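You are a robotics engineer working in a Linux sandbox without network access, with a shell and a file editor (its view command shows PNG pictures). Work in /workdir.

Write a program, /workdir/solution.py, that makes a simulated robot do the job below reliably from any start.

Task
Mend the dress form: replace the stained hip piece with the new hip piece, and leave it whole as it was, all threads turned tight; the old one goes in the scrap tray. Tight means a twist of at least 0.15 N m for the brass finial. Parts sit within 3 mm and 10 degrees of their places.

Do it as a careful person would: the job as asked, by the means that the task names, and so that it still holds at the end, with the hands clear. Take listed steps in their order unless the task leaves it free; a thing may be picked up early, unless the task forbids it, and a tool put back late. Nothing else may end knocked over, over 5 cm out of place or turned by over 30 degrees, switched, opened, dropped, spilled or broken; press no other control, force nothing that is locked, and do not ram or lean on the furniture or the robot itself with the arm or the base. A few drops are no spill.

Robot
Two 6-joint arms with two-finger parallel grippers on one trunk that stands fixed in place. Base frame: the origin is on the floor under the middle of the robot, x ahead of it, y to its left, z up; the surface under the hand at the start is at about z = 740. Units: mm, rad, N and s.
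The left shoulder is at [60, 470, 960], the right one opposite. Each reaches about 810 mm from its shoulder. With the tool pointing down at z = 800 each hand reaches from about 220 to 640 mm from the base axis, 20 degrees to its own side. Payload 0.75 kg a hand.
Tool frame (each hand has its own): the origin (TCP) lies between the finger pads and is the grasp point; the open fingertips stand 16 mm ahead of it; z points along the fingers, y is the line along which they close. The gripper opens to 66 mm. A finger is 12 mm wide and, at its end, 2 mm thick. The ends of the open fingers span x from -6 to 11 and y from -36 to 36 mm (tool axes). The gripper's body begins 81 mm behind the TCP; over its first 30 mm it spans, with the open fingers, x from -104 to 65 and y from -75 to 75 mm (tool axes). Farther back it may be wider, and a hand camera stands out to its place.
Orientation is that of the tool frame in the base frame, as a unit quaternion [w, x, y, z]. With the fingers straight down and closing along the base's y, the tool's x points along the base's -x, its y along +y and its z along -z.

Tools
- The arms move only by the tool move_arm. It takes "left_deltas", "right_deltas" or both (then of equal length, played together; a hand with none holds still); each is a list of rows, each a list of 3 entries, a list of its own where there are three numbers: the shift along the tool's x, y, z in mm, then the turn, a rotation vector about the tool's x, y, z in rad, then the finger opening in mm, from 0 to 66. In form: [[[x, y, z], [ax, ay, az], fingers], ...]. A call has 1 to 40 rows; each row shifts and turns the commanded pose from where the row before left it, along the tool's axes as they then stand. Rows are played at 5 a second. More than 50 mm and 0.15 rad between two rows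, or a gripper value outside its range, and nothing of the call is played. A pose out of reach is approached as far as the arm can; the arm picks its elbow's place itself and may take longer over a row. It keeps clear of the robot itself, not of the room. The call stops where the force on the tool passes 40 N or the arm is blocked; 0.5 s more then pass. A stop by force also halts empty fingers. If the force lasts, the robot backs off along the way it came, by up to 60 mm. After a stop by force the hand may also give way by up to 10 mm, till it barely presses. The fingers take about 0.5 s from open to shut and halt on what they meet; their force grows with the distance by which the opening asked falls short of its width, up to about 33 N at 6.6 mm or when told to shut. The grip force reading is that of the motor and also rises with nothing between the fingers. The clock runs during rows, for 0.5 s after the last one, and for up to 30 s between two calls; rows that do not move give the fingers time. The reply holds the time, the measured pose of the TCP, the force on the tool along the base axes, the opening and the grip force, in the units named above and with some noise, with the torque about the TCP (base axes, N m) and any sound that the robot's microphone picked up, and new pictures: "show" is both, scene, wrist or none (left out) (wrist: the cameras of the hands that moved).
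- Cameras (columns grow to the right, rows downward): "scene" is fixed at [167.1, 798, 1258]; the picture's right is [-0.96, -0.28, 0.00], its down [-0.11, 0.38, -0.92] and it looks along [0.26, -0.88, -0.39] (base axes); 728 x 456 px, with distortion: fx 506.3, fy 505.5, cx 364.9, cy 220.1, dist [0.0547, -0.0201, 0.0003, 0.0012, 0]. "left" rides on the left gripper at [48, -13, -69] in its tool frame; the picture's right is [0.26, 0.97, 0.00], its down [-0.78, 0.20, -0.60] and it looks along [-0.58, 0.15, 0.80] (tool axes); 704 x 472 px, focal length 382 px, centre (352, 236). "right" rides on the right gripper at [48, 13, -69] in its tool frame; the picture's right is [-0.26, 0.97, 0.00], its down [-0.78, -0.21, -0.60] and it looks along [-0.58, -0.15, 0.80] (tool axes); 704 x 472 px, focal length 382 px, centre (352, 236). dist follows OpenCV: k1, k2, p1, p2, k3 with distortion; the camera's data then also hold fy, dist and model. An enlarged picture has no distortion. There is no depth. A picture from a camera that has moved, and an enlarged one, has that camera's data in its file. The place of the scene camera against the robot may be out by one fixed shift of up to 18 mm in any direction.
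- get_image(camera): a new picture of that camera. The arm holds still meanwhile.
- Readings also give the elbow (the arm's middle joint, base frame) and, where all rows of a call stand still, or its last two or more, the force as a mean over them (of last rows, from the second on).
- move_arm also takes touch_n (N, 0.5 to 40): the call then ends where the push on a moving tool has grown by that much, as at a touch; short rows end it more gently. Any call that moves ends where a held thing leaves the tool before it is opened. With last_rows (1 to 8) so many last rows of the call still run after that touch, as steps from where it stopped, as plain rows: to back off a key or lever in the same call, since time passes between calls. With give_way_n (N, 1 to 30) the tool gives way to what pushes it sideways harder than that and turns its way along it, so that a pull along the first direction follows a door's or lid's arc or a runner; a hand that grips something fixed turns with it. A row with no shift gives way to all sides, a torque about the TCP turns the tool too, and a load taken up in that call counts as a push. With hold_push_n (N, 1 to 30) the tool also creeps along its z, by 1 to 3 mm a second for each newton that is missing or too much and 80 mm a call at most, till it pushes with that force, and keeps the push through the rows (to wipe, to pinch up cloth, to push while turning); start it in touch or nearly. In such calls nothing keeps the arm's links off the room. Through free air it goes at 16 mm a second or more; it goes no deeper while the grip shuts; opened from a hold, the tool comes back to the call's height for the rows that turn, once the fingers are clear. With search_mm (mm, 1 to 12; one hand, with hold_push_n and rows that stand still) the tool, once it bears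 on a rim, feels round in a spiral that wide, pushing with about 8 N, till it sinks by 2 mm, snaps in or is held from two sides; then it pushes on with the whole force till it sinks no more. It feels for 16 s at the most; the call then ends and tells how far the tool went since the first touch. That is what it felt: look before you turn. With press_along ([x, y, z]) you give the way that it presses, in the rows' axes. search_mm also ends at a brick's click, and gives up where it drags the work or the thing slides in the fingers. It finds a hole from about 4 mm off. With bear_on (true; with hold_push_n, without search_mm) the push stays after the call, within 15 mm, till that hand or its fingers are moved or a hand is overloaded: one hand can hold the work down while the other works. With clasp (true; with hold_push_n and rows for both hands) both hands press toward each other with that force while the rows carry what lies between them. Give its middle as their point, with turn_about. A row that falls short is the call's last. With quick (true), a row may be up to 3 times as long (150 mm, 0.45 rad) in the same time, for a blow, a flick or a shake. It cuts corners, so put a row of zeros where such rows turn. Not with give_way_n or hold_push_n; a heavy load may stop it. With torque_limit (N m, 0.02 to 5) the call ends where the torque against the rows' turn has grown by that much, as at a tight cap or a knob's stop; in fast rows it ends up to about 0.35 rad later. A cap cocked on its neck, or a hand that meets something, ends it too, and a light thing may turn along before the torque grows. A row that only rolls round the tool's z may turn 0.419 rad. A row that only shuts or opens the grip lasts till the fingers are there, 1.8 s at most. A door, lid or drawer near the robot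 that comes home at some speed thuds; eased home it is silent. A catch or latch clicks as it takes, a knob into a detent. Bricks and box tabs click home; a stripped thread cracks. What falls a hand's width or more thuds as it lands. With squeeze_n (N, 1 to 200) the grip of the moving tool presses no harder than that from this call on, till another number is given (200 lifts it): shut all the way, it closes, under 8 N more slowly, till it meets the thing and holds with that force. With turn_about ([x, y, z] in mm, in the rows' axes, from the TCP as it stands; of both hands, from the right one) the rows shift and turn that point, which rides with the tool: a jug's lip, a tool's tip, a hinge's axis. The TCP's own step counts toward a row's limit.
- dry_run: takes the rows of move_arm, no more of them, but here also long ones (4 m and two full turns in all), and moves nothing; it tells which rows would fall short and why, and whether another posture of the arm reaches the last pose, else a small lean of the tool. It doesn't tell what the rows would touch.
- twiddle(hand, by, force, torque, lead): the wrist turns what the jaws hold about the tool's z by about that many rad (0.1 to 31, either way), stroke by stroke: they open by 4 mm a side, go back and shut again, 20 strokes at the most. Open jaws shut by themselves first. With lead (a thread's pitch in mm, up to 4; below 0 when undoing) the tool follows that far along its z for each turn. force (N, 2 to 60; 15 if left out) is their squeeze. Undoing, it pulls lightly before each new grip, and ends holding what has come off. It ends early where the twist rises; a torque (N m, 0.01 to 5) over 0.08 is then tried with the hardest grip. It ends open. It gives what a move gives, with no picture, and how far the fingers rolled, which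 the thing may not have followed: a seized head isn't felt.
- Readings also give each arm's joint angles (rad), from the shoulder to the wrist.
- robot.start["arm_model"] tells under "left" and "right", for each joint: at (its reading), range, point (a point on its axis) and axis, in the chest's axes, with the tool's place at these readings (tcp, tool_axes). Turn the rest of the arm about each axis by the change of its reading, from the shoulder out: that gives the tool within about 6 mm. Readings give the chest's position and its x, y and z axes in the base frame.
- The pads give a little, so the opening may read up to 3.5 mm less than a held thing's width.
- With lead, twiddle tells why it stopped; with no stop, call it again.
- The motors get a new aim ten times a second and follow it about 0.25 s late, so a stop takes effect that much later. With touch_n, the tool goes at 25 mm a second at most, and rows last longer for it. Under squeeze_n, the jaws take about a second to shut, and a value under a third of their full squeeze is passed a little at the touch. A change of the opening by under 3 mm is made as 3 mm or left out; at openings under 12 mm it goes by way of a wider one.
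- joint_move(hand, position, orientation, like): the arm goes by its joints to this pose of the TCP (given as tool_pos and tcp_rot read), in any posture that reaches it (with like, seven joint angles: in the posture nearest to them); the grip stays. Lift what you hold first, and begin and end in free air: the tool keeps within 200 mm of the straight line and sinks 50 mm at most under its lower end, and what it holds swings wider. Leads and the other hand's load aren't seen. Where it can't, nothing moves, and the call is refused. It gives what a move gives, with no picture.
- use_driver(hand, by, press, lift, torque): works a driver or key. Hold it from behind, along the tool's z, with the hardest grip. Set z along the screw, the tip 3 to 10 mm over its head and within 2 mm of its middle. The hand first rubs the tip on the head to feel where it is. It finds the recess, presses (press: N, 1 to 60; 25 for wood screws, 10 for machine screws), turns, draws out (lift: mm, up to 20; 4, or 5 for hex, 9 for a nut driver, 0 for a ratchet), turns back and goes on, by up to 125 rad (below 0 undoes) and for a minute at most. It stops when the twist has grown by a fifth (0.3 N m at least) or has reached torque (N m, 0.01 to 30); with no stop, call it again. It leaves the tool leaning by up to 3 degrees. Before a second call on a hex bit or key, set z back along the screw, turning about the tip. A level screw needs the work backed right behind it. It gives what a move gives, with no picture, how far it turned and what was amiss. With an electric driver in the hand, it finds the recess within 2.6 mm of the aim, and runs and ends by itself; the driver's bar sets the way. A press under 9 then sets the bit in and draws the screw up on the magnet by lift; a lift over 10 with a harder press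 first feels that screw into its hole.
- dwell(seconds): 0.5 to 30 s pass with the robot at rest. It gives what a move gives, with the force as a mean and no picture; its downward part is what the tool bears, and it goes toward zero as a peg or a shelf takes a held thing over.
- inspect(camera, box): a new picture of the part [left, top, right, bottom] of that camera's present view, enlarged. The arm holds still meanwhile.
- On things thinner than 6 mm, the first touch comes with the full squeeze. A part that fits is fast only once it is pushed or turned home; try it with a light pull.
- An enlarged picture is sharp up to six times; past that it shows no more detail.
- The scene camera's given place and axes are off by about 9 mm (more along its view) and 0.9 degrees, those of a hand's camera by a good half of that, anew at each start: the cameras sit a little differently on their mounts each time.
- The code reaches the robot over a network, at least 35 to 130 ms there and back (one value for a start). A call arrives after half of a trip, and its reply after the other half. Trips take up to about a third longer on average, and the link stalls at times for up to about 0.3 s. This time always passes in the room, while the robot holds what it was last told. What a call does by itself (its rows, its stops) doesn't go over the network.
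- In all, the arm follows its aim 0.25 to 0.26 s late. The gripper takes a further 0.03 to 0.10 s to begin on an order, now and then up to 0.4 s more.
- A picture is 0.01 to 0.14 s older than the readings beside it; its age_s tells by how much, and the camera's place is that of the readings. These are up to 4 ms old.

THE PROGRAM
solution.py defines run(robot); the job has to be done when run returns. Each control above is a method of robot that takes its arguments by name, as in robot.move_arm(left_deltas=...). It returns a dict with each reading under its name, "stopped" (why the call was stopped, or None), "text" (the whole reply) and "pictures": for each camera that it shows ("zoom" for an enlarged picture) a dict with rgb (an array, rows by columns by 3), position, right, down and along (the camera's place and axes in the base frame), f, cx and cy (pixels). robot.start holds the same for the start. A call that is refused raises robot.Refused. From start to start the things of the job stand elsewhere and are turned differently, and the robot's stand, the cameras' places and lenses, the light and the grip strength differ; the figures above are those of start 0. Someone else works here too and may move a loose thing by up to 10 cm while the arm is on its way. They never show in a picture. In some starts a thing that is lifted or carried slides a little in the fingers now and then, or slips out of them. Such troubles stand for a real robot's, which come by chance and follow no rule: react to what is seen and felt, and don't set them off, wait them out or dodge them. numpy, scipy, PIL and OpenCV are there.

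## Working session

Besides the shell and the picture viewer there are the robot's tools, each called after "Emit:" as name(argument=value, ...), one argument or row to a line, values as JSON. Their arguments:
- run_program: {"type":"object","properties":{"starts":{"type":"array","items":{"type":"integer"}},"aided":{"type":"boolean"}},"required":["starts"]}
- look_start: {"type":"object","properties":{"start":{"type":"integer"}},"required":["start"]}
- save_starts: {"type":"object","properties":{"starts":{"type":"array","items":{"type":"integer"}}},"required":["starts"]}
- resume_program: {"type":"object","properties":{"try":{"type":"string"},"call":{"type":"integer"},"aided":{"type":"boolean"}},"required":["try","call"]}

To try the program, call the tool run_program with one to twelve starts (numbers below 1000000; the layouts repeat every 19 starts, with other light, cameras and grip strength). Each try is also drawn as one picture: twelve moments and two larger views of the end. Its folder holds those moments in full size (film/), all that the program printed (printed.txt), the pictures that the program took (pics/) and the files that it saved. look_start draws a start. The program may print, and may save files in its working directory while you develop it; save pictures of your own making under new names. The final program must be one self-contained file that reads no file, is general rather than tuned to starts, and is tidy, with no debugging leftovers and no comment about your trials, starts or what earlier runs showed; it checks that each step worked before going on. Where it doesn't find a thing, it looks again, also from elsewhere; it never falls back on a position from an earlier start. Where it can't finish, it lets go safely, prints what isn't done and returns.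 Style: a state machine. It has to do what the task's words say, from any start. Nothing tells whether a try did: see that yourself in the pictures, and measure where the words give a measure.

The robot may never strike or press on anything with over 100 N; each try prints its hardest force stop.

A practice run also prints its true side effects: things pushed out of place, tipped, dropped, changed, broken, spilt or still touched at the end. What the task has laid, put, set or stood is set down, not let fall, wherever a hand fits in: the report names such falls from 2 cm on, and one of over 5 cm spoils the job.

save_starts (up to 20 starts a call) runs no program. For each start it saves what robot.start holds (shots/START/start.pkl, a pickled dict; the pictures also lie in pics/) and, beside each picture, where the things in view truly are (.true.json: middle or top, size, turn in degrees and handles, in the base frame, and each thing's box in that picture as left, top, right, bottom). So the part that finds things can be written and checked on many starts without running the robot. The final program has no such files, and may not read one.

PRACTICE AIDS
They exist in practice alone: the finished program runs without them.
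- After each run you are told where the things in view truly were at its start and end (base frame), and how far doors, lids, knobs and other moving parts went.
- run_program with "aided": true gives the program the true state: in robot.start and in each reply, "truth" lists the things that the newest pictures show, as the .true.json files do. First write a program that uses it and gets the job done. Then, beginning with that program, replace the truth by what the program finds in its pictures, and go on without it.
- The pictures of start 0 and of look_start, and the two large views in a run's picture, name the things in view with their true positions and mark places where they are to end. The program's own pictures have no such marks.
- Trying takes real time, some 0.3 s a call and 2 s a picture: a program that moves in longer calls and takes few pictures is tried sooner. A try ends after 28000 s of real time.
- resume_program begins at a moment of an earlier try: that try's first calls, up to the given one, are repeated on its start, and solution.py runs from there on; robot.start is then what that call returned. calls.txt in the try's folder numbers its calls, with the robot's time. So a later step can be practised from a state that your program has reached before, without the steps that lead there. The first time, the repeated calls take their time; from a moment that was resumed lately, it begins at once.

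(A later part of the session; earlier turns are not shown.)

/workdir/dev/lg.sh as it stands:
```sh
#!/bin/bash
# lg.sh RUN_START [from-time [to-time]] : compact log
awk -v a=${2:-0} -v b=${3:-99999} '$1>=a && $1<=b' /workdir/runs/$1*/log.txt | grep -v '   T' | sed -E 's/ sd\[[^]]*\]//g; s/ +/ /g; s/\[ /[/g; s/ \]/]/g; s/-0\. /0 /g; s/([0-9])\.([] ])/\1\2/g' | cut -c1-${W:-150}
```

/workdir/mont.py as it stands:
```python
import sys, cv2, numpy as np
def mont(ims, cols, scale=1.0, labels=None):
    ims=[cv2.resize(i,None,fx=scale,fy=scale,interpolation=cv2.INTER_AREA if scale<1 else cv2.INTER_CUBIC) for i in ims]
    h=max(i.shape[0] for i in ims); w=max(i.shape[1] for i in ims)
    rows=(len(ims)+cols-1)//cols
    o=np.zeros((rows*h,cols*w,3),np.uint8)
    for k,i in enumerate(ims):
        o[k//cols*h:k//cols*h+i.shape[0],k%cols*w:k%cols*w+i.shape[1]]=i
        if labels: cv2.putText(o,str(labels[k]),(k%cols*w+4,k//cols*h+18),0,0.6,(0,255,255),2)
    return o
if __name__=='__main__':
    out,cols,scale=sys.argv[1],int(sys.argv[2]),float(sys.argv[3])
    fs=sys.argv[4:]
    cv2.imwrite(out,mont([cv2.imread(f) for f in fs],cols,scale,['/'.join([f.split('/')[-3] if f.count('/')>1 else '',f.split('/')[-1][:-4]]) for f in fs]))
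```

Emit:
run_program(
  starts=[0,1,5,9,16,18,4,17],
  aided=true,
)

```text
start 0: the program ran to its end; ended at 1218 s after 575 calls; force stops 0; side effects: none; picture: runs/031_start0/film.png
truly, at the start (base frame, mm): dress form stand middle [465.0, 86.0, 851.0], turned -110.0 degrees; new hip piece middle [253.0, 279.0, 783.0], turned -70.0 degrees; bust piece middle [463.0, 86.0, 894.0], turned -110.0 degrees; oak neck ring middle [465.0, 86.0, 943.0], turned -110.0 degrees; brass finial middle [465.0, 86.0, 964.0], turned -110.0 degrees; stained hip piece middle [465.0, 86.0, 819.0], turned -110.0 degrees; form scrap top [357.0, -320.0, 744.0], turned -91.0 degrees; spare part board middle [293.0, 277.0, 746.0], turned -68.0 degrees; scrap tray middle [357.0, -320.0, 757.0], turned -91.0 degrees
truly, at the end (base frame, mm): dress form stand middle [465.0, 87.0, 851.0], turned -110.0 degrees; new hip piece middle [465.0, 87.0, 819.0], turned 69.0 degrees; bust piece middle [463.0, 87.0, 894.0], turned -111.0 degrees; oak neck ring middle [466.0, 86.0, 943.0], turned 165.0 degrees; brass finial middle [465.0, 87.0, 964.0], turned -115.0 degrees; stained hip piece middle [357.0, -308.0, 775.0], turned 90.0 degrees; scrap tray middle [357.0, -320.0, 757.0], turned -91.0 degrees; spare part board middle [293.0, 277.0, 746.0], turned -68.0 degrees
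TAKE: the finial is not where it was
The finial is tightened to 0.22 N m.
The dress form is mended and the stained hip piece is in the scrap tray.

start 1: the program ran to its end; ended at 1240 s after 528 calls; force stops 0; side effects: none; picture: runs/031_start1/film.png
truly, at the start (base frame, mm): dress form stand middle [308.0, -106.0, 851.0], turned -68.0 degrees; new hip piece middle [354.0, 313.0, 777.0], turned 20.0 degrees; bust piece middle [306.0, -106.0, 894.0], turned -68.0 degrees; oak neck ring middle [308.0, -106.0, 943.0], turned -69.0 degrees; brass finial middle [308.0, -106.0, 964.0], turned -68.0 degrees; stained hip piece middle [308.0, -106.0, 819.0], turned -68.0 degrees; form scrap top [336.0, -313.0, 744.0], turned -65.0 degrees; scrap tray middle [336.0, -313.0, 757.0], turned -65.0 degrees; spare part board middle [325.0, 213.0, 746.0], turned -89.0 degrees; dress form leaflet middle [660.0, -128.0, 873.0], turned -81.0 degrees
truly, at the end (base frame, mm): dress form stand middle [313.0, -114.0, 851.0], turned -68.0 degrees; new hip piece middle [313.0, -114.0, 819.0], turned -68.0 degrees; bust piece middle [311.0, -114.0, 894.0], turned -68.0 degrees; oak neck ring middle [312.0, -114.0, 943.0], turned -52.0 degrees; brass finial middle [313.0, -114.0, 964.0], turned -46.0 degrees; stained hip piece middle [345.0, -307.0, 775.0], turned -65.0 degrees; form scrap top [336.0, -313.0, 744.0], turned -65.0 degrees; scrap tray middle [336.0, -313.0, 757.0], turned -65.0 degrees
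UNSCREW: the stand is not where it was
The finial is tightened to 0.23 N m.
The dress form is mended and the stained hip piece is in the scrap tray.

start 5: the program ran to its end; ended at 1335 s after 650 calls; force stops 0; side effects: none; picture: runs/031_start5/film.png
truly, at the start (base frame, mm): dress form stand middle [395.0, 8.0, 851.0], turned -141.0 degrees; new hip piece middle [337.0, 273.0, 777.0], turned -130.0 degrees; bust piece middle [394.0, 10.0, 894.0], turned -141.0 degrees; oak neck ring middle [395.0, 8.0, 943.0], turned -141.0 degrees; brass finial middle [395.0, 8.0, 964.0], turned -141.0 degrees; stained hip piece middle [395.0, 8.0, 819.0], turned -141.0 degrees; form scrap top [406.0, -232.0, 744.0], turned -89.0 degrees; spare part board middle [354.0, 376.0, 746.0], turned -97.0 degrees; scrap tray middle [406.0, -232.0, 757.0], turned -89.0 degrees
truly, at the end (base frame, mm): dress form stand middle [397.0, 9.0, 851.0], turned -142.0 degrees; new hip piece middle [397.0, 9.0, 819.0], turned -142.0 degrees; bust piece middle [396.0, 11.0, 894.0], turned -142.0 degrees; oak neck ring middle [397.0, 8.0, 943.0], turned 158.0 degrees; brass finial middle [397.0, 9.0, 964.0], turned 0.0 degrees; stained hip piece middle [406.0, -219.0, 775.0], turned -179.0 degrees; form scrap top [407.0, -231.0, 744.0], turned -89.0 degrees; spare part board middle [354.0, 376.0, 746.0], turned -97.0 degrees
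TAKE: the new hip piece is not where it was
PUT: the neck ring sticks on the post
The finial is tightened to 0.24 N m.
The dress form is mended and the stained hip piece is in the scrap tray.

start 9: the program crashed; ended at 606 s after 230 calls; force stops 0; side effects: form hips is still touched; picture: runs/031_start9/film.png
truly, at the start (base frame, mm): dress form stand middle [467.0, 98.0, 851.0], turned -46.0 degrees; new hip piece middle [408.0, 313.0, 780.0], turned 47.0 degrees; bust piece middle [465.0, 96.0, 894.0], turned -46.0 degrees; oak neck ring middle [467.0, 98.0, 943.0], turned -46.0 degrees; brass finial middle [467.0, 98.0, 964.0], turned -46.0 degrees; stained hip piece middle [467.0, 98.0, 819.0], turned -46.0 degrees; form scrap top [372.0, -131.0, 744.0], turned -100.0 degrees; scrap tray middle [372.0, -131.0, 757.0], turned -100.0 degrees; spare part board middle [339.0, 386.0, 746.0], turned -77.0 degrees
truly, at the end (base frame, mm): dress form stand middle [467.0, 98.0, 851.0], turned -46.0 degrees; new hip piece middle [467.0, 99.0, 1012.0], turned -45.0 degrees; bust piece middle [556.0, 414.0, 784.0], turned 47.0 degrees; oak neck ring middle [326.0, 38.0, 745.0], turned -2.0 degrees; brass finial middle [554.0, 265.0, 756.0], turned 46.0 degrees; stained hip piece middle [352.0, -106.0, 775.0], turned -71.0 degrees; form scrap top [372.0, -131.0, 744.0], turned -100.0 degrees; dress form leaflet middle [711.0, 63.0, 873.0], turned -104.0 degrees; scrap tray middle [372.0, -131.0, 757.0], turned -100.0 degrees; spare part board middle [339.0, 386.0, 746.0], turned -77.0 degrees
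PUT: the new hip piece is not where it was
Traceback (most recent call last):
  File "solution.py", line 5, in run
    main(robot)
    ~~~~^^^^^^^
  File "/workdir/dev/dbg.py", line 121, in main
    else: Job(robot).run()
          ~~~~~~~~~~~~~~^^
  File "/workdir/src/j_job.py", line 33, in run
    state = getattr(self, state.name.lower())()
  File "/workdir/dev/dbg.py", line 11, in <lambda>
    setattr(cls,name,lambda s,*a,**k: fn(old,s,*a,**k))
                                      ~~^^^^^^^^^^^^^^
  File "/workdir/dev/dbg.py", line 72, in w
    try: return old(s)
                ~~~^^^
  File "/workdir/src/j_job.py", line 120, in recover
    self.scene.search(self.missing[0])
    ~~~~~~~~~~~~~~~~~^^^^^^^^^^^^^^^^^
  File "/workdir/src/g_scene.py", line 279, in search
    self.put(body, None)
    ~~~~~~~~^^^^^^^^^^^^
  File "/workdir/src/g_scene.py", line 123, in put
    arm.hold(body)
    ~~~~~~~~^^^^^^
  File "/workdir/src/f_arm.py", line 44, in hold
    self.held, self.carry = body, self.tool.inv() @ body.pose
                                  ~~~~~~~~~~~~~~~~^~~~~~~~~~~
  File "/workdir/src/a_head.py", line 111, in __matmul__
    return Pose(self.p + self.R @ other.p, self.R @ other.R)
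                                  ^^^^^^^
AttributeError: 'NoneType' object has no attribute 'p'

start 16: the program ran to its end; ended at 1425 s after 699 calls; force stops 0; side effects: none; picture: runs/031_start16/film.png
truly, at the start (base frame, mm): dress form stand middle [502.0, 101.0, 851.0], turned -124.0 degrees; new hip piece middle [429.0, 426.0, 777.0], turned -5.0 degrees; bust piece middle [501.0, 103.0, 894.0], turned -124.0 degrees; oak neck ring middle [502.0, 101.0, 943.0], turned -124.0 degrees; brass finial middle [502.0, 101.0, 964.0], turned -124.0 degrees; stained hip piece middle [502.0, 101.0, 819.0], turned -124.0 degrees; form scrap top [396.0, -251.0, 744.0], turned -52.0 degrees; scrap tray middle [396.0, -251.0, 757.0], turned -52.0 degrees; spare part board middle [447.0, 329.0, 746.0], turned -91.0 degrees
truly, at the end (base frame, mm): dress form stand middle [502.0, 105.0, 851.0], turned -123.0 degrees; new hip piece middle [503.0, 105.0, 819.0], turned -125.0 degrees; bust piece middle [501.0, 106.0, 894.0], turned -125.0 degrees; oak neck ring middle [502.0, 105.0, 943.0], turned -114.0 degrees; brass finial middle [502.0, 105.0, 964.0], turned -157.0 degrees; stained hip piece middle [405.0, -244.0, 775.0], turned -52.0 degrees; form scrap top [396.0, -251.0, 744.0], turned -52.0 degrees; spare part board middle [447.0, 329.0, 746.0], turned -91.0 degrees; scrap tray middle [396.0, -251.0, 757.0], turned -52.0 degrees
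TAKE: the new hip piece is not where it was
The finial is tightened to 0.28 N m.
The dress form is mended and the stained hip piece is in the scrap tray.

start 18: the program ran to its end; ended at 1590 s after 428 calls; force stops 0; side effects: none; picture: runs/031_start18/film.png
truly, at the start (base frame, mm): dress form stand middle [500.0, -94.0, 851.0], turned -49.0 degrees; new hip piece middle [503.0, 287.0, 778.0], turned 31.0 degrees; bust piece middle [498.0, -95.0, 894.0], turned -49.0 degrees; oak neck ring middle [500.0, -94.0, 943.0], turned -49.0 degrees; brass finial middle [500.0, -94.0, 964.0], turned -49.0 degrees; stained hip piece middle [500.0, -94.0, 819.0], turned -49.0 degrees; form scrap top [358.0, -342.0, 744.0], turned -92.0 degrees; scrap tray middle [358.0, -342.0, 757.0], turned -92.0 degrees; spare part board middle [428.0, 217.0, 746.0], turned -117.0 degrees
truly, at the end (base frame, mm): dress form stand middle [500.0, -94.0, 851.0], turned -48.0 degrees; new hip piece middle [602.0, 264.0, 771.0], turned -12.0 degrees; bust piece middle [499.0, -96.0, 894.0], turned -48.0 degrees; brass finial middle [320.0, -115.0, 756.0], turned 148.0 degrees; stained hip piece middle [500.0, -94.0, 819.0], turned -48.0 degrees; form scrap top [358.0, -342.0, 744.0], turned -92.0 degrees; scrap tray middle [358.0, -342.0, 757.0], turned -92.0 degrees; dress form leaflet middle [800.0, -164.0, 873.0], turned -94.0 degrees
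PUT: the neck ring is not where it was
RECOVER: the neck ring is nowhere to be seen
RECOVER: the neck ring is nowhere to be seen
RECOVER: the neck ring is nowhere to be seen
Not done.

start 4: the program ran to its end; ended at 353 s after 108 calls; force stops 0; side effects: form stand is still touched; picture: runs/031_start4/film.png
truly, at the start (base frame, mm): dress form stand middle [379.0, 38.0, 851.0], turned -90.0 degrees; new hip piece middle [372.0, 314.0, 783.0], turned -94.0 degrees; bust piece middle [377.0, 38.0, 894.0], turned -90.0 degrees; oak neck ring middle [379.0, 38.0, 943.0], turned -90.0 degrees; brass finial middle [379.0, 38.0, 964.0], turned -90.0 degrees; stained hip piece middle [379.0, 38.0, 819.0], turned -90.0 degrees; form scrap top [418.0, -364.0, 744.0], turned -109.0 degrees; spare part board middle [392.0, 321.0, 746.0], turned -97.0 degrees
truly, at the end (base frame, mm): dress form stand middle [387.0, 50.0, 851.0], turned -72.0 degrees; new hip piece middle [372.0, 314.0, 783.0], turned -94.0 degrees; bust piece middle [385.0, 50.0, 894.0], turned -72.0 degrees; oak neck ring middle [387.0, 51.0, 943.0], turned -72.0 degrees; brass finial middle [387.0, 50.0, 969.0], turned 102.0 degrees; stained hip piece middle [387.0, 51.0, 819.0], turned -72.0 degrees; form scrap top [418.0, -364.0, 744.0], turned -109.0 degrees; spare part board middle [392.0, 321.0, 746.0], turned -97.0 degrees; scrap tray middle [418.0, -364.0, 757.0], turned -109.0 degrees; dress form leaflet middle [736.0, -61.0, 873.0], turned -94.0 degrees
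UNSCREW: the stand is not where it was
RECOVER: the left arm can't follow its line
RECOVER: the left arm can't follow its line
RECOVER: the left arm can't follow its line
Not done.

start 17: the program ran to its end; ended at 1458 s after 388 calls; force stops 0; side effects: form bust is still touched; picture: runs/031_start17/film.png
truly, at the start (base frame, mm): dress form stand middle [453.0, -52.0, 851.0], turned -98.0 degrees; new hip piece middle [513.0, 203.0, 783.0], turned -14.0 degrees; bust piece middle [451.0, -52.0, 894.0], turned -98.0 degrees; oak neck ring middle [453.0, -52.0, 943.0], turned -98.0 degrees; brass finial middle [453.0, -52.0, 964.0], turned -98.0 degrees; stained hip piece middle [453.0, -52.0, 819.0], turned -98.0 degrees; form scrap top [398.0, -360.0, 744.0], turned -76.0 degrees; scrap tray middle [398.0, -360.0, 757.0], turned -76.0 degrees; spare part board middle [467.0, 247.0, 746.0], turned -88.0 degrees
truly, at the end (base frame, mm): dress form stand middle [453.0, -53.0, 851.0], turned -98.0 degrees; new hip piece middle [513.0, 203.0, 783.0], turned -14.0 degrees; bust piece middle [208.0, 132.0, 764.0], turned -90.0 degrees; oak neck ring middle [284.0, -186.0, 745.0], turned 1.0 degrees; brass finial middle [282.0, -32.0, 756.0], turned 30.0 degrees; stained hip piece middle [453.0, -53.0, 819.0], turned -98.0 degrees; form scrap top [398.0, -360.0, 744.0], turned -76.0 degrees; scrap tray middle [398.0, -360.0, 757.0], turned -76.0 degrees; dress form leaflet middle [793.0, -151.0, 873.0], turned -69.0 degrees
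PUT: the bust piece is not where it was
RECOVER: the bust piece is nowhere to be seen
RECOVER: the bust piece is nowhere to be seen
RECOVER: the bust piece is nowhere to be seen
Not done.
```

```bash
cd /workdir; W=190 dev/lg.sh 031_start4 130 | grep -v 'fit#\|settle\|jaws' | head -70
```

```text
 130.2 go left [0 -0.51 1.87 0 1.5 0.3] err [-1 -1.5 0.7]
 135.4 go right [0.52 0.34 1.93 1.11 0.9 -1.99] err [-0.1 1.2 1.9]
 139.2 go right [0.62 0.35 2.37 1.98 1.06 -1.41] err [-1.5 -1.2 -1.9]
 144.1 go right [1.47 0.2 2.16 1.53 -0.63 -1.07] err [0.9 -1.1 -1.6]
 146.6 go right [1.62 0.63 1.43 2.02 -1.25 -1.21] err [0.1 0 1.9]
 146.6 calib [1300, 2021] 291 [1.8, 1.8]
 146.6 == decide call 28 
 146.6 == unscrew call 28 
 158.4 go right [0.9 0.53 2.16 -0.6 -0.61 0.28] err [0.8 0.3 0.9]
 161.3 glide right [371 -2 785] left [1.1 1.3 1.5 0.1 -0.4 0.1] F [-0.4, -0.5, 0.2]
 164.3 glide right [371 -2 775] left [-0.8 -2 -3.5 -0.5 0.7 -0.4] F [-0.2, -0.6, 1.6]
 171.2 go left [-0.89 0.52 1.01 -0.06 1.48 -0.03] err [-1.7 -0.8 -1.3]
 171.2 height 208.00 stand [385.8 36.6 742.3] yaw-90 tilt0.5 [([379.0, 38.0, 851.0], -90.0), ([379.0, 38.0, 964.0], -90.0)]
 174.7 glide left [384 38 977] left [0.6 1.4 -0.7 0.2 0.1 0.1] F [0.8, -0.6, 0.4]
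 178.7 height 208.00 stand [386.3 36.6 742.3] yaw-90 tilt0.5 [([379.0, 38.0, 851.0], -90.0), ([379.0, 38.0, 964.0], -90.0)]
 186.5 swing 47 twist -0.03 open 23.9 off [-2.7 -0.1 0.5] F [4.1, -4.1, 3.7] H [372.2 -1.8 778.1] [-0.7, -0.9, 8.8]
 195.2 height 208.56 stand [386.4 36.7 742.3] yaw-90 tilt0.5 [([380.0, 39.0, 851.0], -89.0), ([380.0, 39.0, 964.0], 101.0)]
 203.0 swing 47 twist -0.02 open 23.8 off [-3.4 -2.8 0.8] F [-0.8, 4.9, -0.2] H [372.5 -2.6 777.2] [-1.2, -1.3, 8.2]
 211.5 height 209.11 stand [388.4 39.7 742.3] yaw-85 tilt0.5 [([382.0, 41.0, 851.0], -85.0), ([382.0, 41.0, 965.0], -58.0)]
 220.5 swing 47 twist -0.01 open 24.1 off [-2.2 0.3 -0.1] F [2.6, -2.0, 2.1] H [372.5 -2.8 777.1] [-0.8, -1.7, 8.2]
 229.0 height 209.67 stand [388.3 39.8 742.2] yaw-85 tilt0.5 [([382.0, 42.0, 851.0], -85.0), ([382.0, 42.0, 965.0], 143.0)]
 236.8 swing 47 twist -0.02 open 24.1 off [-2.8 -0.2 0.2] F [-0.7, 2.2, 0.0] H [372.8 -3 777] [-1.6, -1.7, 8.5]
 245.3 height 210.22 stand [388.7 40.2 742.2] yaw-85 tilt0.5 [([382.0, 42.0, 851.0], -84.0), ([382.0, 42.0, 966.0], -17.0)]
 254.3 swing 47 twist -0.04 open 23.8 off [-2.2 0.4 0.1] F [1.8, -2.6, 1.8] H [372.7 -3 777] [-1.4, -1.8, 7.9]
 262.6 height 210.78 stand [388.6 40 742.2] yaw-85 tilt0.5 [([382.0, 42.0, 851.0], -84.0), ([382.0, 42.0, 967.0], -178.0)]
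 271.6 swing 47 twist 0.03 open 24.2 off [-2.2 -0.4 0.3] F [2.2, -2.0, 4.2] H [372.8 -3.1 776.9] [0.0, -1.8, 7.6]
 280.0 height 211.33 stand [388.7 40.6 742] yaw-84 tilt0.5 [([382.0, 42.0, 851.0], -84.0), ([382.0, 42.0, 967.0], 22.0)]
 291.4 swing 47 twist 0.01 open 23.9 off [-4.4 -1.9 0.4] F [2.1, -1.4, 0.9] H [373.2 -3.8 776.4] [0.1, -2.1, 7.5]
 299.8 height 211.89 stand [390.4 42.4 742.1] yaw-81 tilt0.5 [([383.0, 44.0, 851.0], -81.0), ([383.0, 44.0, 968.0], -140.0)]
 307.7 swing 47 twist -0.00 open 23.7 off [-2.4 -0.1 0.2] F [2.2, -2.5, 1.4] H [373.4 -3.9 776.3] [0.1, -1.4, 8.4]
 316.1 height 212.44 stand [390 42.6 742] yaw-81 tilt0.5 [([383.0, 44.0, 851.0], -81.0), ([383.0, 44.0, 968.0], 61.0)]
 325.1 swing 47 twist 0.06 open 24.1 off [-3.6 -2 0] F [1.8, -0.8, 2.4] H [373.2 -4.2 775.9] [-1.2, -2.0, 8.2]
 333.7 height 213.00 stand [391.3 44.3 742.1] yaw-79 tilt0.5 [([385.0, 46.0, 851.0], -78.0), ([385.0, 46.0, 969.0], -99.0)]
 341.5 swing 47 twist 0.04 open 23.9 off [-4.8 -4 -0.1] F [1.2, 0.7, 4.3] H [371.4 -6.9 768.7] [0.1, 0.3, 1.0]
 343.1 glide left [394 49 989] left [0 0.1 7.8 -0.5 -0.8 -0.1] F [-2.1, 2.9, -4.7]
 344.2 glide left [394 49 981] left [0.1 -0.1 0 0.2 -0.3 -0] F [2.5, -3.0, 1.1]
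 352.9 !! Lost('the stand is not where it was')
 352.9 == recover call 108 
 352.9 !! Trouble("the left arm can't follow its line")
 352.9 == recover call 108 
 352.9 !! Trouble("the left arm can't follow its line")
 352.9 == recover call 108 
 352.9 !! Trouble("the left arm can't follow its line")
 352.9 END dress form sta [387.0, 50.0, 851.0] -72.0 0; new hip piece [372.0, 314.0, 783.0] -94.0 0; bust piece [385.0, 50.0, 894.0] -72.0 0; oak neck ring [387.0, 51.0, 943.0] -72.0 0; bras
```

View /workdir/runs/031_start4/film.png

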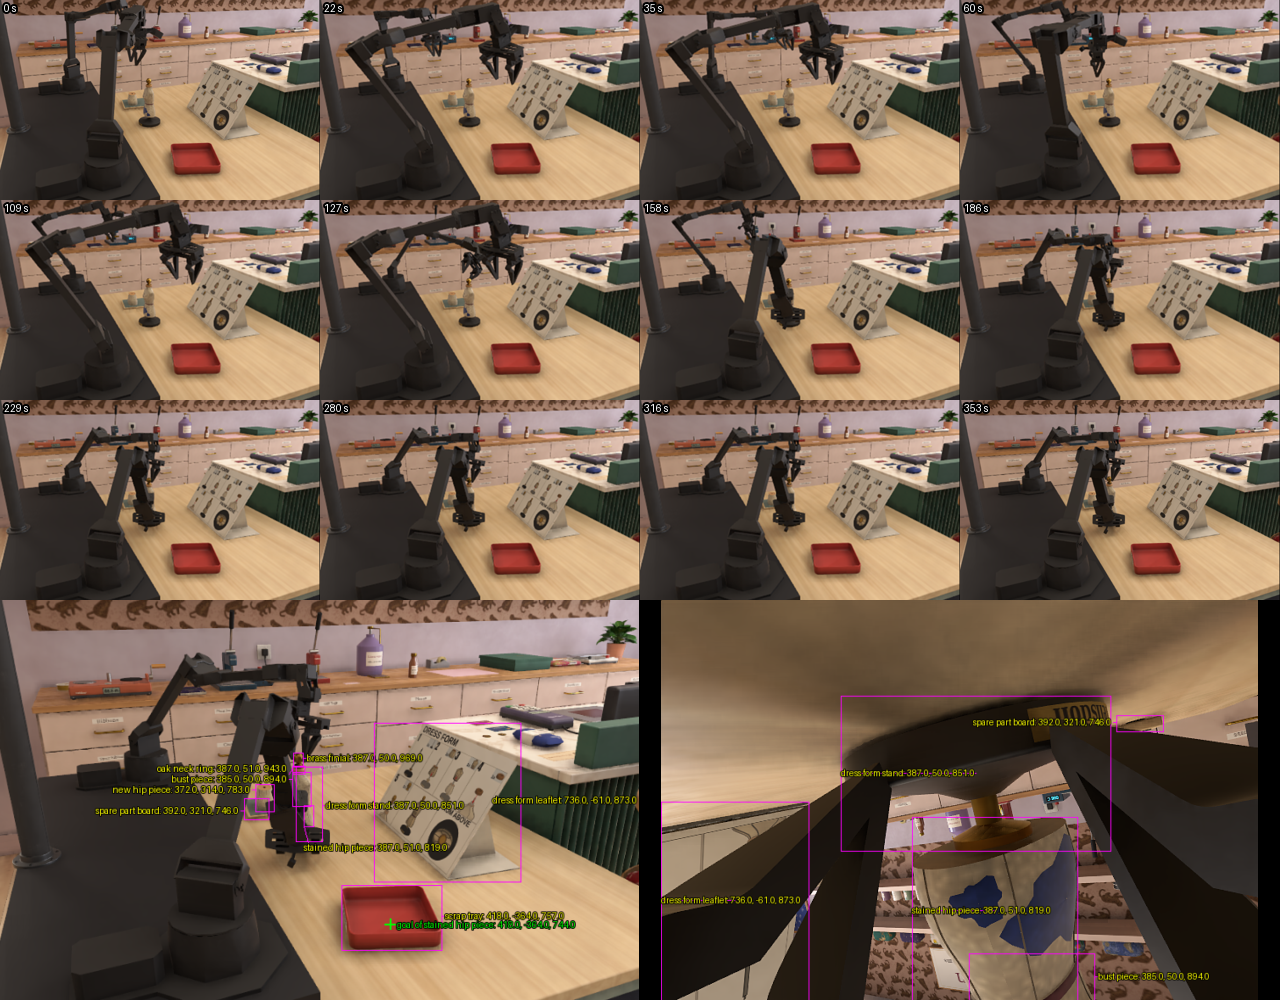

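```bash
cd /workdir; for s in 0 1 5 9 16 17 18; do echo "-- $s"; W=190 dev/lg.sh 031_start${s}/ 130 420 | grep 'swing' | head -9 | sed -E 's/twist//; s/open [0-9.]+//' | awk '{printf "%s\n",$0}' | cut -c1-110 | sed -n '1p;2p;4p;6p;9p'; done; W=190 dev/lg.sh 031_start1/ 130 420 | grep 'height' | cut -c1-120
```

```text
-- 0
-- 1
-- 5
-- 9
-- 16
-- 17
-- 18awk: fatal: cannot open file `/workdir/runs/031_start0/*/log.txt' for reading: No such file or directory
awk: fatal: cannot open file `/workdir/runs/031_start1/*/log.txt' for reading: No such file or directory
awk: fatal: cannot open file `/workdir/runs/031_start5/*/log.txt' for reading: No such file or directory
awk: fatal: cannot open file `/workdir/runs/031_start9/*/log.txt' for reading: No such file or directory
awk: fatal: cannot open file `/workdir/runs/031_start16/*/log.txt' for reading: No such file or directory
awk: fatal: cannot open file `/workdir/runs/031_start17/*/log.txt' for reading: No such file or directory
awk: fatal: cannot open file `/workdir/runs/031_start18/*/log.txt' for reading: No such file or directory
awk: fatal: cannot open file `/workdir/runs/031_start1/*/log.txt' for reading: No such file or directory
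```

```bash
cd /workdir; sed -i 's#runs/$1\*/log.txt#runs/$1/log.txt#' dev/lg.sh; for s in 0 1 5 9 16 17 18; do echo "-- $s"; W=190 dev/lg.sh 031_start${s} 130 420 | grep 'swing' | head -9 | sed -E 's/twist//; s/open [0-9.]+//' | cut -c1-110 | sed -n '1p;2p;4p;6p;9p'; done; W=190 dev/lg.sh 031_start1 130 420 | grep 'height' | cut -c1-120
```

```text
-- 0
 185.3 swing 36  0.01  off [-0.7 1.1 0.2] F [0.6, -1.1, -0.1] H [452.6 42.8 776.7] [-1.3, -1.9, 9.1]
 199.4 swing 36  0.00  off [-0.2 1 0.4] F [1.0, -1.5, -0.2] H [452.1 43 776.5] [-0.9, -2.2, 7.4]
 233.2 swing 36  -0.01  off [-0.3 1.4 -0.1] F [-0.3, 1.7, 0.0] H [452.1 43 776.5] [-0.5, -2.0, 8.6]
 265.9 swing 36  -0.01  off [0.4 1.4 -0] F [-0.2, 1.5, 0.7] H [452.5 42.7 776.6] [-0.3, -1.7, 10.6]
 314.4 swing 36  0.04  off [-0.2 1.5 -0] F [6.0, -4.3, 5.5] H [452.3 42.8 776.5] [-1.5, -1.3, 6.6]
-- 1
 197.7 swing 166  0.02  off [1.6 -0.3 0.4] F [-1.0, -1.7, 0.9] H [298.3 -65.3 775.2] [-0.7, 1.0, 8.3]
 217.5 swing 166  0.07  off [0.8 -0.2 0.1] F [-0.1, -0.4, -0.2] H [298.4 -65.2 775.1] [-1.0, 2.1, 7.9]
 254.9 swing 166  0.01  off [0.8 -0.4 0.2] F [-1.4, -0.6, -1.0] H [298.5 -65.4 775.1] [-1.3, 1.9, 9.4]
 292.3 swing 166  0.05  off [0.8 0.1 0.3] F [-1.4, -2.1, 0.9] H [298.8 -65.2 774.9] [-0.8, 1.6, 8.3]
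 349.1 swing 166  0.02  off [-0.1 0.5 0.2] F [-2.1, -3.3, 0.0] H [299.4 -64.4 774.6] [0.2, 1.1, 7.1]
-- 5
 183.8 swing 16  0.01  off [0.5 -0.1 0.2] F [-1.2, 3.1, 0.4] H [364.2 -23.6 775.2] [-2.1, -0.2, 10.1]
 197.0 swing 16  -0.01  off [1 0.6 0.2] F [-1.3, 2.8, 0.4] H [364.2 -23.8 775.1] [-0.8, -1.4, 9.2]
 224.5 swing 16  -0.04  off [0.9 0.6 -0] F [-2.4, 2.8, -0.2] H [364.2 -23.9 775] [-1.5, -2.1, 9.8]
 252.2 swing 16  -0.01  off [0.9 0.6 0.3] F [-0.3, 0.9, 5.6] H [364.2 -24 775.2] [-1.0, -1.5, 7.6]
 292.9 swing 16  -0.02  off [1.4 0.5 0.2] F [-1.7, 3.1, -0.3] H [364.2 -24 775.2] [-1.5, -1.5, 9.6]
-- 9
 190.4 swing 38  0.04  off [-0.3 0.9 0.4] F [2.3, -3.4, 3.0] H [432.3 73.9 774.4] [-0.5, -3.0, 7.5]
 204.9 swing 38  0.04  off [0.2 0.5 0.3] F [-3.8, 3.6, 0.1] H [432.4 73.7 774.4] [-1.3, -1.6, 8.7]
 236.5 swing 38  0.02  off [0.5 0.9 0] F [-2.2, 2.8, 0.4] H [432.5 73.7 774.4] [-1.8, -1.0, 9.0]
 270.6 swing 38  0.00  off [0.3 0.5 0.2] F [-0.5, 1.7, -0.5] H [432.4 73.8 774.4] [-1.4, -2.1, 9.9]
 322.0 swing 38  0.02  off [0.4 0.3 0.4] F [0.1, -0.5, 2.8] H [432.4 73.7 774.3] [-1.3, -1.9, 8.1]
-- 16
 184.6 swing 20  0.03  off [-0.7 0.9 1.1] F [4.3, -3.2, 3.5] H [464 78.2 776.7] [-2.1, -1.8, 8.2]
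 200.2 swing 20  0.01  off [-0.9 0.4 0.1] F [-0.9, 1.4, 0.4] H [464 78.3 776.6] [-1.6, -1.7, 8.6]
 225.2 swing 20  0.05  off [0 1.4 0.5] F [2.4, -2.2, 5.0] H [464 78.3 776.6] [-0.9, -1.8, 8.9]
 252.7 swing 20  0.08  off [-0.4 0.7 0.5] F [3.4, -3.5, 7.0] H [463.8 78.3 776.5] [-1.1, -2.0, 9.2]
 295.6 swing 20  0.06  off [-0.8 0.9 -0] F [4.7, -4.1, 4.3] H [463.6 78.5 776.5] [-1.1, -2.1, 7.8]
-- 17
 194.6 swing 116  0.01  off [-1 0.7 0.2] F [3.0, 1.8, 5.4] H [421.4 -37.6 774.4] [-0.5, 1.2, 8.8]
 212.2 swing 116  -0.04  off [-1.2 0 0.4] F [-2.0, -1.5, -0.5] H [421.5 -37.8 774.2] [-1.5, 2.7, 10.0]
 240.6 swing 116  0.05  off [-0.3 0.7 0.1] F [-4.4, -2.5, 0.5] H [421.5 -37.8 774.2] [-1.1, 1.8, 10.3]
 270.5 swing 116  -0.01  off [-0.7 0.5 0.3] F [-4.0, -2.9, 0.2] H [421.6 -37.8 774.2] [-0.6, 2.2, 9.3]
 323.5 swing 116  0.04  off [-0.9 0.5 0.4] F [-2.2, -0.6, 0.4] H [421.5 -37.8 774.1] [-1.6, 1.7, 9.6]
-- 18
 190.6 swing 100  -0.05  off [-0.4 0.9 0.2] F [-3.3, -1.4, 0.1] H [491.4 -51.9 776.3] [-0.6, 1.1, 9.3]
 204.7 swing 100  -0.03  off [-0.5 0.8 -0.1] F [-3.6, -2.1, 1.0] H [491.4 -51.9 776.3] [0.4, 1.4, 9.1]
 232.3 swing 100  -0.03  off [-0.4 1.3 0.2] F [-5.2, -3.1, 0.3] H [491.3 -52 776.3] [-2.1, 1.5, 9.6]
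 262.6 swing 100  -0.06  off [-1.1 1.5 -0.2] F [-0.1, -0.5, 2.3] H [491.3 -52 776.3] [-0.3, 1.3, 9.4]
 302.2 swing 100  -0.03  off [-0.9 1.3 0.2] F [2.9, 1.2, 7.1] H [491.3 -51.9 776.2] [-0.8, 1.5, 7.9]
 181.6 height 208.00 stand [306.9 -107.3 739.5] yaw-69 tilt0.1 [([308.0, -106.0, 851.0], -68.0), ([308.0, -106.0, 964.0]
 189.2 height 208.00 stand [307.3 -107.1 739.5] yaw-69 tilt0.1 [([308.0, -106.0, 851.0], -68.0), ([308.0, -106.0, 964.0]
 206.7 height 208.58 stand [307.3 -107.1 739.6] yaw-68 tilt0.1 [([308.0, -106.0, 851.0], -68.0), ([308.0, -106.0, 964.0]
 226.7 height 209.17 stand [307.2 -107 739.6] yaw-68 tilt0.1 [([308.0, -106.0, 851.0], -68.0), ([308.0, -106.0, 965.0], 
 244.1 height 209.75 stand [307.4 -107.2 739.6] yaw-68 tilt0.1 [([308.0, -106.0, 851.0], -68.0), ([308.0, -106.0, 966.0]
 264.1 height 210.33 stand [307.4 -107.1 739.5] yaw-68 tilt0.1 [([309.0, -106.0, 851.0], -68.0), ([309.0, -106.0, 966.0]
 282.7 height 210.92 stand [307.8 -107.2 739.5] yaw-68 tilt0.1 [([309.0, -106.0, 851.0], -68.0), ([309.0, -106.0, 967.0]
 301.3 height 211.50 stand [308 -107.1 739.5] yaw-68 tilt0.1 [([309.0, -106.0, 851.0], -67.0), ([309.0, -106.0, 967.0], 
 319.7 height 212.08 stand [308.5 -107.5 739.5] yaw-67 tilt0.1 [([310.0, -106.0, 851.0], -67.0), ([310.0, -106.0, 968.0]
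 338.3 height 212.67 stand [308.9 -107.6 739.5] yaw-66 tilt0.1 [([310.0, -106.0, 851.0], -66.0), ([310.0, -106.0, 968.0]
 358.2 height 213.25 stand [309.2 -108 739.4] yaw-66 tilt0.1 [([310.0, -107.0, 851.0], -66.0), ([310.0, -107.0, 969.0], 
```

```bash
cd /workdir; W=150 dev/lg.sh 031_start1 356 420 | grep -v 'settle\|jaws' | head -24; echo; W=150 dev/lg.sh 031_start1 930 1240 | grep 'height\|swing\|==' | sed -E 's/open [0-9.]+//; s/ H .*//'| cut -c1-125 | awk '/height/{print; next} /==/{print;next} {n++; l[n]=$0} END{for(i=n-14;i<=n;i++)print l[i]}'
```

```text
 358.2 fit#35 1 stand s0.60 n209 d[-0.2 -0.1 -0.1 0 0 0.5]
 358.2 fit#36 1 finial s0.62 n94 d[0.4 -0.3 0 -0.3 -0.3 0]
 358.2 height 213.25 stand [309.2 -108 739.4] yaw-66 tilt0.1 [([310.0, -107.0, 851.0], -66.0), ([310.0, -107.0, 969.0], -1.0)]
 367.8 swing 166 twist 0.04 open 23.8 off [0.1 -0.4 0.1] F [-0.5, -0.5, 1.1] H [299.5 -64.3 774.6] [-0.9, 2.3, 7.6]
 369.6 glide right [308 -108 988] left [1.7 3.1 7.1 1 -0.7 0] F [-3.3, -4.3, -11.5]
 371.0 glide right [308 -108 980] left [0.4 1.9 -0.9 0.7 -0.3 -0.1] F [-2.7, -3.9, 1.0]
 380.0 fit#37 1 stand s0.16 n224 d[-1.2 -2.3 0 0 0 -2.9]
 380.0 !! Lost('the stand is not where it was')
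 380.0 == recover call 113 
 382.6 glide right [314 -110 1028] left [-0.6 -0.9 0.6 0 -0.1 0] F [-0.2, -1.1, 0.2]
 384.8 glide left [290 -26 801] left [0.6 1 0.8 0.1 0.1 0.2] F [0.6, -0.7, -1.5]
 390.6 go left [0 -0.51 1.87 0 1.5 0.3] err [-0.4 0.8 -1.1]
 393.3 go right [1.13 0.31 1.21 0.13 1.63 1.41] err [-1.5 -0.4 1.2]
 397.2 go right [0.72 0.16 1.45 0.18 1.7 -0.5] err [-1.7 -0.1 -0]
 402.5 go right [0.85 0.58 0.76 0.03 1.79 -2.74] err [0 0.4 -0.9]
 408.2 go right [1.53 -0.3 1.86 -0.22 1.6 0.48] err [-1.1 -1.3 0.2]
 408.2 fit#38 4 stand s0.60 n2934 d[-1.9 4.1 -0.2 0 0.1 0.5]
 412.1 go right [1.55 -0.19 2.07 -0.57 1.29 0.49] err [0.1 -0.1 0.6]
 416.5 go right [0.39 0.19 1.56 0.45 1.51 -1.81] err [-0.5 -1 -0.1]
 416.5 fit#39 2 stand s0.64 n1707 d[-0.1 0.2 0 0 0 -0.1]
 416.5 == decide call 124 
 416.5 == unscrew call 124 

 936.7 height 213.96 stand [309.1 -114.3 739.9] yaw-71 tilt0.1 [([310.0, -113.0, 851.0], -71.0), ([310.0, -113.0, 970.0], -46
 943.3 height 213.96 stand [309.6 -114.5 739.7] yaw-71 tilt0.1 [([311.0, -113.0, 851.0], -71.0), ([311.0, -113.0, 970.0], -46
 966.1 height 213.37 stand [309.6 -114.5 739.5] yaw-71 tilt0.1 [([311.0, -113.0, 851.0], -71.0), ([311.0, -113.0, 969.0], 103
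 988.0 height 212.79 stand [309.5 -114.3 739.4] yaw-71 tilt0.1 [([311.0, -113.0, 851.0], -71.0), ([311.0, -113.0, 969.0], -10
1009.4 height 212.21 stand [309.5 -114.6 739.3] yaw-71 tilt0.1 [([311.0, -113.0, 851.0], -71.0), ([311.0, -113.0, 968.0], 44.
1031.4 height 211.62 stand [309.6 -114.6 739.2] yaw-71 tilt0.1 [([311.0, -113.0, 851.0], -71.0), ([311.0, -113.0, 968.0], -16
1051.8 height 211.04 stand [310.2 -114.8 739.1] yaw-70 tilt0.1 [([311.0, -113.0, 851.0], -70.0), ([311.0, -113.0, 967.0], -16
1074.4 height 210.46 stand [310.2 -115 739.1] yaw-70 tilt0.1 [([312.0, -113.0, 851.0], -70.0), ([312.0, -113.0, 966.0], 134.0
1096.0 height 209.87 stand [310.8 -114.9 739.1] yaw-69 tilt0.1 [([312.0, -113.0, 851.0], -69.0), ([312.0, -113.0, 966.0], -76
1118.6 height 209.29 stand [311.4 -115.4 739.1] yaw-69 tilt0.1 [([313.0, -114.0, 851.0], -68.0), ([313.0, -114.0, 965.0], 75.
1149.3 height 208.71 stand [311.5 -115.4 739.2] yaw-68 tilt0.1 [([313.0, -114.0, 851.0], -68.0), ([313.0, -114.0, 965.0], -13
1177.5 height 208.12 stand [312 -115.5 739.3] yaw-68 tilt0.1 [([313.0, -114.0, 851.0], -68.0), ([313.0, -114.0, 964.0], 16.0)
1191.6 height 208.00 stand [311.6 -115.3 739.4] yaw-69 tilt0.1 [([313.0, -114.0, 851.0], -68.0), ([313.0, -114.0, 964.0], -46
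1204.3 == decide call 518 
1204.3 == inspect call 518 
1165.7 swing -17 twist -0.01  off [0 -1.1 0.1] F [-0.6, 0.2, 5.5]
1166.7 swing -30 twist -0.08  off [-0.1 -1.1 0.1] F [-0.8, -0.4, 2.9]
1167.7 swing -43 twist -0.05  off [-0.1 -1 0.2] F [-0.7, -1.5, 3.1]
1168.5 swing -45 twist -0.06  off [-0.2 -1 0.2] F [0.2, 0.3, 4.7]
1180.9 swing 152 twist -0.06  off [0 0.1 0] F [-4.6, -4.5, 1.4]
1181.9 swing 139 twist -0.08  off [-0.1 0 0.1] F [-3.8, -4.3, 0.6]
1182.9 swing 126 twist -0.10  off [0.1 0.3 0.1] F [-3.5, -3.7, 0.3]
1183.9 swing 113 twist -0.20  off [0.3 0.2 0.2] F [-2.0, -2.6, 1.7]
1184.7 swing 109 twist -0.20  off [0.4 0.2 0.2] F [-0.6, -0.5, 1.3]
1185.5 swing 105 twist -0.22  off [0.7 0 0.3] F [-1.6, -1.2, 3.1]
1186.5 swing 101 twist -0.17  off [0.9 -0.6 0.3] F [-0.8, -0.4, 2.3]
1187.2 swing 97 twist -0.16  off [0.8 -0.7 0.3] F [-1.5, -2.2, 0.1]
1188.0 swing 93 twist -0.19  off [0.9 -1.1 0.3] F [-1.4, -0.8, -0.4]
1188.8 swing 89 twist -0.23  off [0.8 -0.7 0.3] F [-2.2, -1.2, 0.2]
1189.8 swing 85 twist -0.29  off [0.9 -1 0.2] F [0.6, 0.1, 0.8]
```

```bash
cd /workdir; W=170 dev/lg.sh 031_start9 575 | tail -22; grep '   T' runs/031_start9/log.txt | tail -2 | cut -c1-400; echo; grep -n '!!' runs/031_start17/log.txt runs/031_start18/log.txt runs/031_start0/log.txt runs/031_start5/log.txt runs/031_start16/log.txt | cut -c1-150
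```

```text
 583.3 go left [-0.96 0.57 1.72 -2.36 -1.39 1.03] err [-1.3 0.5 -1.1]
 583.3 fit#62 1 new hip piece s0.82 n152 d[0.5 -0.3 -0.2 0 0 -0.1]
 583.3 settle left [-1 0.2 -1.3 0.3 0.1 -0.1] -> [-1 0.2 -1.3 0.3 0.1 -0.1] miss 1.6 n0
 586.5 glide left [408 302 803] left [0.2 1.6 0.1 0.2 -0.2 0] F [0.3, -0.9, -0.2]
 586.5 fit#63 1 new hip piece s0.82 n160 d[-0.5 0.1 0.2 0.1 0.1 0.2]
 588.0 settle left [-0.2 1.6 0.3 0.3 -0.1 0.3] -> [0.2 1.1 0.1 0.2 -0.1 0.1] miss 1.2 n1
 589.6 jaws left 0 {'squeeze_n': 20} 47.4
 592.9 glide left [407 302 853] left [-0.2 1.9 0.2 0.3 -0.4 -0] F [1.0, -0.2, -0.9]
 592.9 fit#64 1 new hip piece s0.81 n158 d[0.7 -0.3 -0.1 -0.2 0 -0.2]
 592.9 == put call 227 new hip piece
 592.9 way left dip53 az-45 cost483 [468.6 100.3 786.9] yaw-45 tilt0.0 0s
 606.1 go left [-0.74 0.24 1.44 -0.03 0.83 0.05] err [-0.2 0.3 -0.4]
 606.1 fit#65 1 new hip piece s0.27 n150 d[2 -2.3 -0.2 -1 -4.7 -2.4]
 606.1 !! Lost('the new hip piece is not where it was')
 606.1 == recover call 230 
 606.1 !! AttributeError("'NoneType' object has no attribute 'p'")
 606.1 END dress form sta [467.0, 98.0, 851.0] -46.0 0; new hip piece [467.0, 99.0, 1012.0] -45.0 8; bust piece [556.0, 414.0, 784.0] 47.0 0; oak neck ring [326.0, 38.0, 
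 592.9    T dress form sta [467.0, 98.0, 851.0] -46.0 0; new hip piece [409.0, 311.0, 829.0] 47.0 18; bust piece [556.0, 414.0, 784.0] 47.0 0; oak neck ring [326.0, 38.0, 745.0] -2.0 0; brass finial [554.0, 265.0, 756.0] 46.0 0; stained hip pi [352.0, -106.0, 775.0] -71.0 0; spare part boa [339.0, 386.0, 746.0] -77.0 0; scrap tray [372.0, -131.0, 757.0] -100.0 0
 606.1    T dress form sta [467.0, 98.0, 851.0] -46.0 0; new hip piece [467.0, 99.0, 1012.0] -45.0 8; bust piece [556.0, 414.0, 784.0] 47.0 0; oak neck ring [326.0, 38.0, 745.0] -2.0 0; brass finial [554.0, 265.0, 756.0] 46.0 0; stained hip pi [352.0, -106.0, 775.0] -71.0 0; spare part boa [339.0, 386.0, 746.0] -77.0 0; scrap tray [372.0, -131.0, 757.0] -100.0 0

runs/031_start17/log.txt:244: 556.8 !! Lost('the bust piece is not where it was')
runs/031_start17/log.txt:357: 883.1 !! Trouble('the bust piece is nowhere to be seen')
runs/031_start17/log.txt:455:1173.3 !! Trouble('the bust piece is nowhere to be seen')
runs/031_start17/log.txt:556:1458.3 !! Trouble('the bust piece is nowhere to be seen')
runs/031_start18/log.txt:242: 517.1 !! Lost('the neck ring is not where it was')
runs/031_start18/log.txt:366: 906.7 !! Trouble('the neck ring is nowhere to be seen')
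runs/031_start18/log.txt:476:1240.0 !! Trouble('the neck ring is nowhere to be seen')
runs/031_start18/log.txt:584:1589.5 !! Trouble('the neck ring is nowhere to be seen')
runs/031_start0/log.txt:382: 800.4 !! Lost('the finial is not where it was')
runs/031_start5/log.txt:279: 577.5 !! Lost('the new hip piece is not where it was')
runs/031_start5/log.txt:425: 870.7 !! Trouble('the neck ring sticks on the post')
runs/031_start16/log.txt:329: 658.1 !! Lost('the new hip piece is not where it was')
```

```bash
cd /workdir; W=170 dev/lg.sh 031_start17 520 590 | head -32; grep '   T' runs/031_start17/log.txt | awk '$1>520 && $1<600' | grep -o '^ *[0-9.]*\|bust[^;]*' | paste - -; echo; W=170 dev/lg.sh 031_start18 495 540 | head -24;  grep '   T' runs/031_start18/log.txt | awk '$1>480' | grep -o '^ *[0-9.]*\|oak[^;]*\|new[^;]*' | paste - - -
```

```text
 520.3 glide right [306 -190 800] left [0.7 1.3 0.6 0.2 -0.1 -0.1] F [0.0, -1.2, -0.5]
 520.3 fit#54 1 neck ring s0.63 n131 d[0.5 -1.2 -0.3 -0.2 -0.6 0]
 520.3 == decide call 201 
 520.3 == take call 201 bust piece
 520.3 way right dip38 az81 cost6 [459.8 -59.4 848.5] yaw-99 tilt0.0 0s
 525.7 go right [0.49 0.39 1.81 1.25 0.73 -1.84] err [0.3 1.4 0.5]
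 525.7 fit#55 1 stand s0.67 n318 d[-0.2 -0.7 0 0 0 -0.4]
 525.7 settle right [-0.3 0.7 0.5 0.2 -0.1 -0.7] -> [-0.3 0.7 0.5 0.2 -0.1 -0.7] miss 1.0 n0
 529.0 glide right [458 -67 869] left [1.4 -0.2 0.5 0 0 -0.1] F [-0.2, 0.1, 0.6]
 529.0 fit#56 1 stand s0.70 n176 d[0.1 0.2 0 0 0 -0.3]
 530.4 settle right [1.5 0 0.5 0 0 -0.4] -> [0.5 -0.2 -0.2 -0.2 -0.1 -0.1] miss 0.6 n1
 532.0 jaws right 0 {'squeeze_n': 20} 44.0
 538.6 glide right [458 -66 1008] left [0.2 -0.4 2.8 0.3 -0.2 -0.1] F [0.4, 1.3, -0.9]
 538.6 fit#57 1 bust piece s0.74 n137 d[0.4 -0.2 0.3 -0.4 0.3 -0.1]
 538.6 == put call 209 bust piece
 538.6 way right dip38 az108 cost104 [250 114 738.9] yaw-72 tilt0.0 0s
 545.4 go right [1.07 0.81 1.45 1.37 0.64 -1.93] err [-0.4 1.1 2.2]
 545.4 fit#58 1 bust piece s0.71 n135 d[0 0.1 0 0.1 0 -0.1]
 548.1 glide right [251 107 766] left [-0.2 2 2.1 0.5 0.2 -0.1] F [0.1, -1.3, -1.9]
 549.5 settle right [-0.2 2 2.1 0.5 0.2 -0.1] -> [0.6 0.1 -0.5 -0.3 -0.2 -0.1] miss 0.8 n1
 551.8 glide right [251 107 756] left [-1.1 -0.3 -1.8 -0.1 -0.1 0.4] F [0.1, 1.9, 1.9]
 553.7 jaws right 63.0 {} 63.0
 556.8 glide right [270 51 804] left [-1.1 -1.3 0.9 -0.2 0.4 0.2] F [0.6, 1.9, -0.4]
 556.8 fit#59 1 bust piece s0.05 n248 d[1.1 7 2.1 1.8 -1.7 -0.2]
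 556.8 !! Lost('the bust piece is not where it was')
 556.8 == recover call 218 
 563.3 go right [0 -0.51 1.87 0 1.5 -0.3] err [2 0 -0.5]
 566.6 go left [-0.55 -0.05 2.11 -0.41 1.3 0.71] err [-0.2 -0.5 -0.4]
 571.5 go left [-0.64 0.19 1.73 -0.23 1.21 2.67] err [0.7 -0.2 -0.3]
 576.6 go left [-1.49 -0.1 2.11 0.32 1.23 -0.48] err [0 0.3 -0.3]
 580.7 go left [-1.47 0.29 1.58 0.22 1.37 -1.86] err [0 -0.9 -0]
 580.7 fit#60 4 bust piece s0.14 n384 d[1.7 5.4 2.1 4.8 -1.2 3.2]
 520.3	bust piece [451.0, -52.0, 894.0] -98.0 0
 520.3	bust piece [451.0, -52.0, 894.0] -98.0 0
 538.6	bust piece [452.0, -52.0, 1030.0] -98.0 0
 556.8	bust piece [214.0, 132.0, 774.0] -50.0 53

 495.4 glide right [504 -95 958] left [-0.4 -0.3 0.8 0.1 -0.1 0.2] F [-1.0, -1.1, -1.3]
 495.4 fit#57 1 stand s0.54 n204 d[0 -0.2 0.1 0 0 0]
 495.4 settle right [-0.4 -0.5 0.9 0.1 -0.1 0.2] -> [-0.4 -0.5 0.9 0.1 -0.1 0.2] miss 1.1 n0
 497.7 jaws right 0 {'squeeze_n': 12} 29.8
 500.9 glide right [504 -95 1009] left [0.3 -0.2 0.7 0.2 0 -0.1] F [-1.4, -0.7, -1.2]
 500.9 fit#58 1 neck ring s0.60 n127 d[-0.5 -0.6 0.4 -0.8 0.7 0]
 500.9 == put call 201 neck ring
 500.9 way right dip72 az168 cost162 [250 0 740.9] yaw48 tilt0.0 0s
 508.5 go right [1.07 0.78 1.25 0.3 1.24 -1.99] err [-0.3 -0.6 1.5]
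 508.5 fit#59 1 neck ring s0.58 n126 d[0.3 -0.2 0.3 -0.2 -0.2 -0]
 511.1 glide right [251 0 766] left [0.6 0.6 0.2 0.2 0.2 0.1] F [0.8, 0.3, -1.2]
 511.1 settle right [0.6 0.6 0.2 0.2 0.2 0.1] -> [0.6 0.6 0.2 0.2 0.2 0.1] miss 0.9 n0
 513.1 glide right [251 0 756] left [0.4 -0.6 -3.1 -0.2 0.2 -0.2] F [-0.3, 0.1, 0.0]
 514.8 jaws right 50.5 {} 50.8
 517.1 glide right [265 -3 801] left [-0.8 -0.5 0.7 -0.2 0.4 -0.1] F [1.4, 0.9, -0.3]
 517.1 fit#60 1 neck ring s0.03 n136 d[-0.1 6.1 0.6 -0.2 0.2 0]
 517.1 !! Lost('the neck ring is not where it was')
 517.1 == recover call 209 
 523.1 go right [0 -0.51 1.87 0 1.5 -0.3] err [0 1.9 -0.5]
 526.7 go left [-0.89 0.07 1.96 -0.5 1.05 0.19] err [0.3 -0.1 0.4]
 531.6 go left [-0.88 0.3 1.57 -0.19 1.12 2.17] err [-0.3 0.8 -0.8]
 536.7 go left [-1.52 0.42 1.39 0.25 1.45 -0.68] err [-0.1 0.5 -0.4]
 485.8	new hip piece [503.0, 287.0, 778.0] 31.0 12	oak neck ring [500.0, -94.0, 943.0] -47.0 0
 485.8	new hip piece [503.0, 287.0, 778.0] 31.0 12	oak neck ring [500.0, -94.0, 943.0] -47.0 0
 500.9	new hip piece [503.0, 287.0, 778.0] 31.0 12	oak neck ring [501.0, -95.0, 994.0] -48.0 0
 517.1	new hip piece [503.0, 287.0, 778.0] 31.0 12	oak neck ring [168.0, 70.0, 51.0] -3.0 180
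 906.7	new hip piece [594.0, 271.0, 771.0] -18.0 0	oak neck ring [168.0, 70.0, 51.0] -3.0 180
1240.0	new hip piece [602.0, 264.0, 771.0] -12.0 0	oak neck ring [168.0, 70.0, 51.0] -3.0 180
```

```bash
cd /workdir; python3 dev/mont.py v/a.jpg 2 0.8 runs/031_start18/f/059.jpg runs/031_start18/f/060.jpg runs/031_start17/f/058.jpg runs/031_start17/f/059.jpg; python3 dev/mont.py v/b.jpg 2 0.9 shots/17/pics/000_scene.png shots/18/pics/000_scene.png shots/0/pics/000_scene.png shots/1/pics/000_scene.png; ls shots/17/pics
```

```text
000_left.json
000_left.png
000_left.true.json
000_right.json
000_right.png
000_right.true.json
000_scene.json
000_scene.png
000_scene.true.json
python3.13: can't open file '/workdir/dev/mont.py': [Errno 2] No such file or directory
python3.13: can't open file '/workdir/dev/mont.py': [Errno 2] No such file or directory
```

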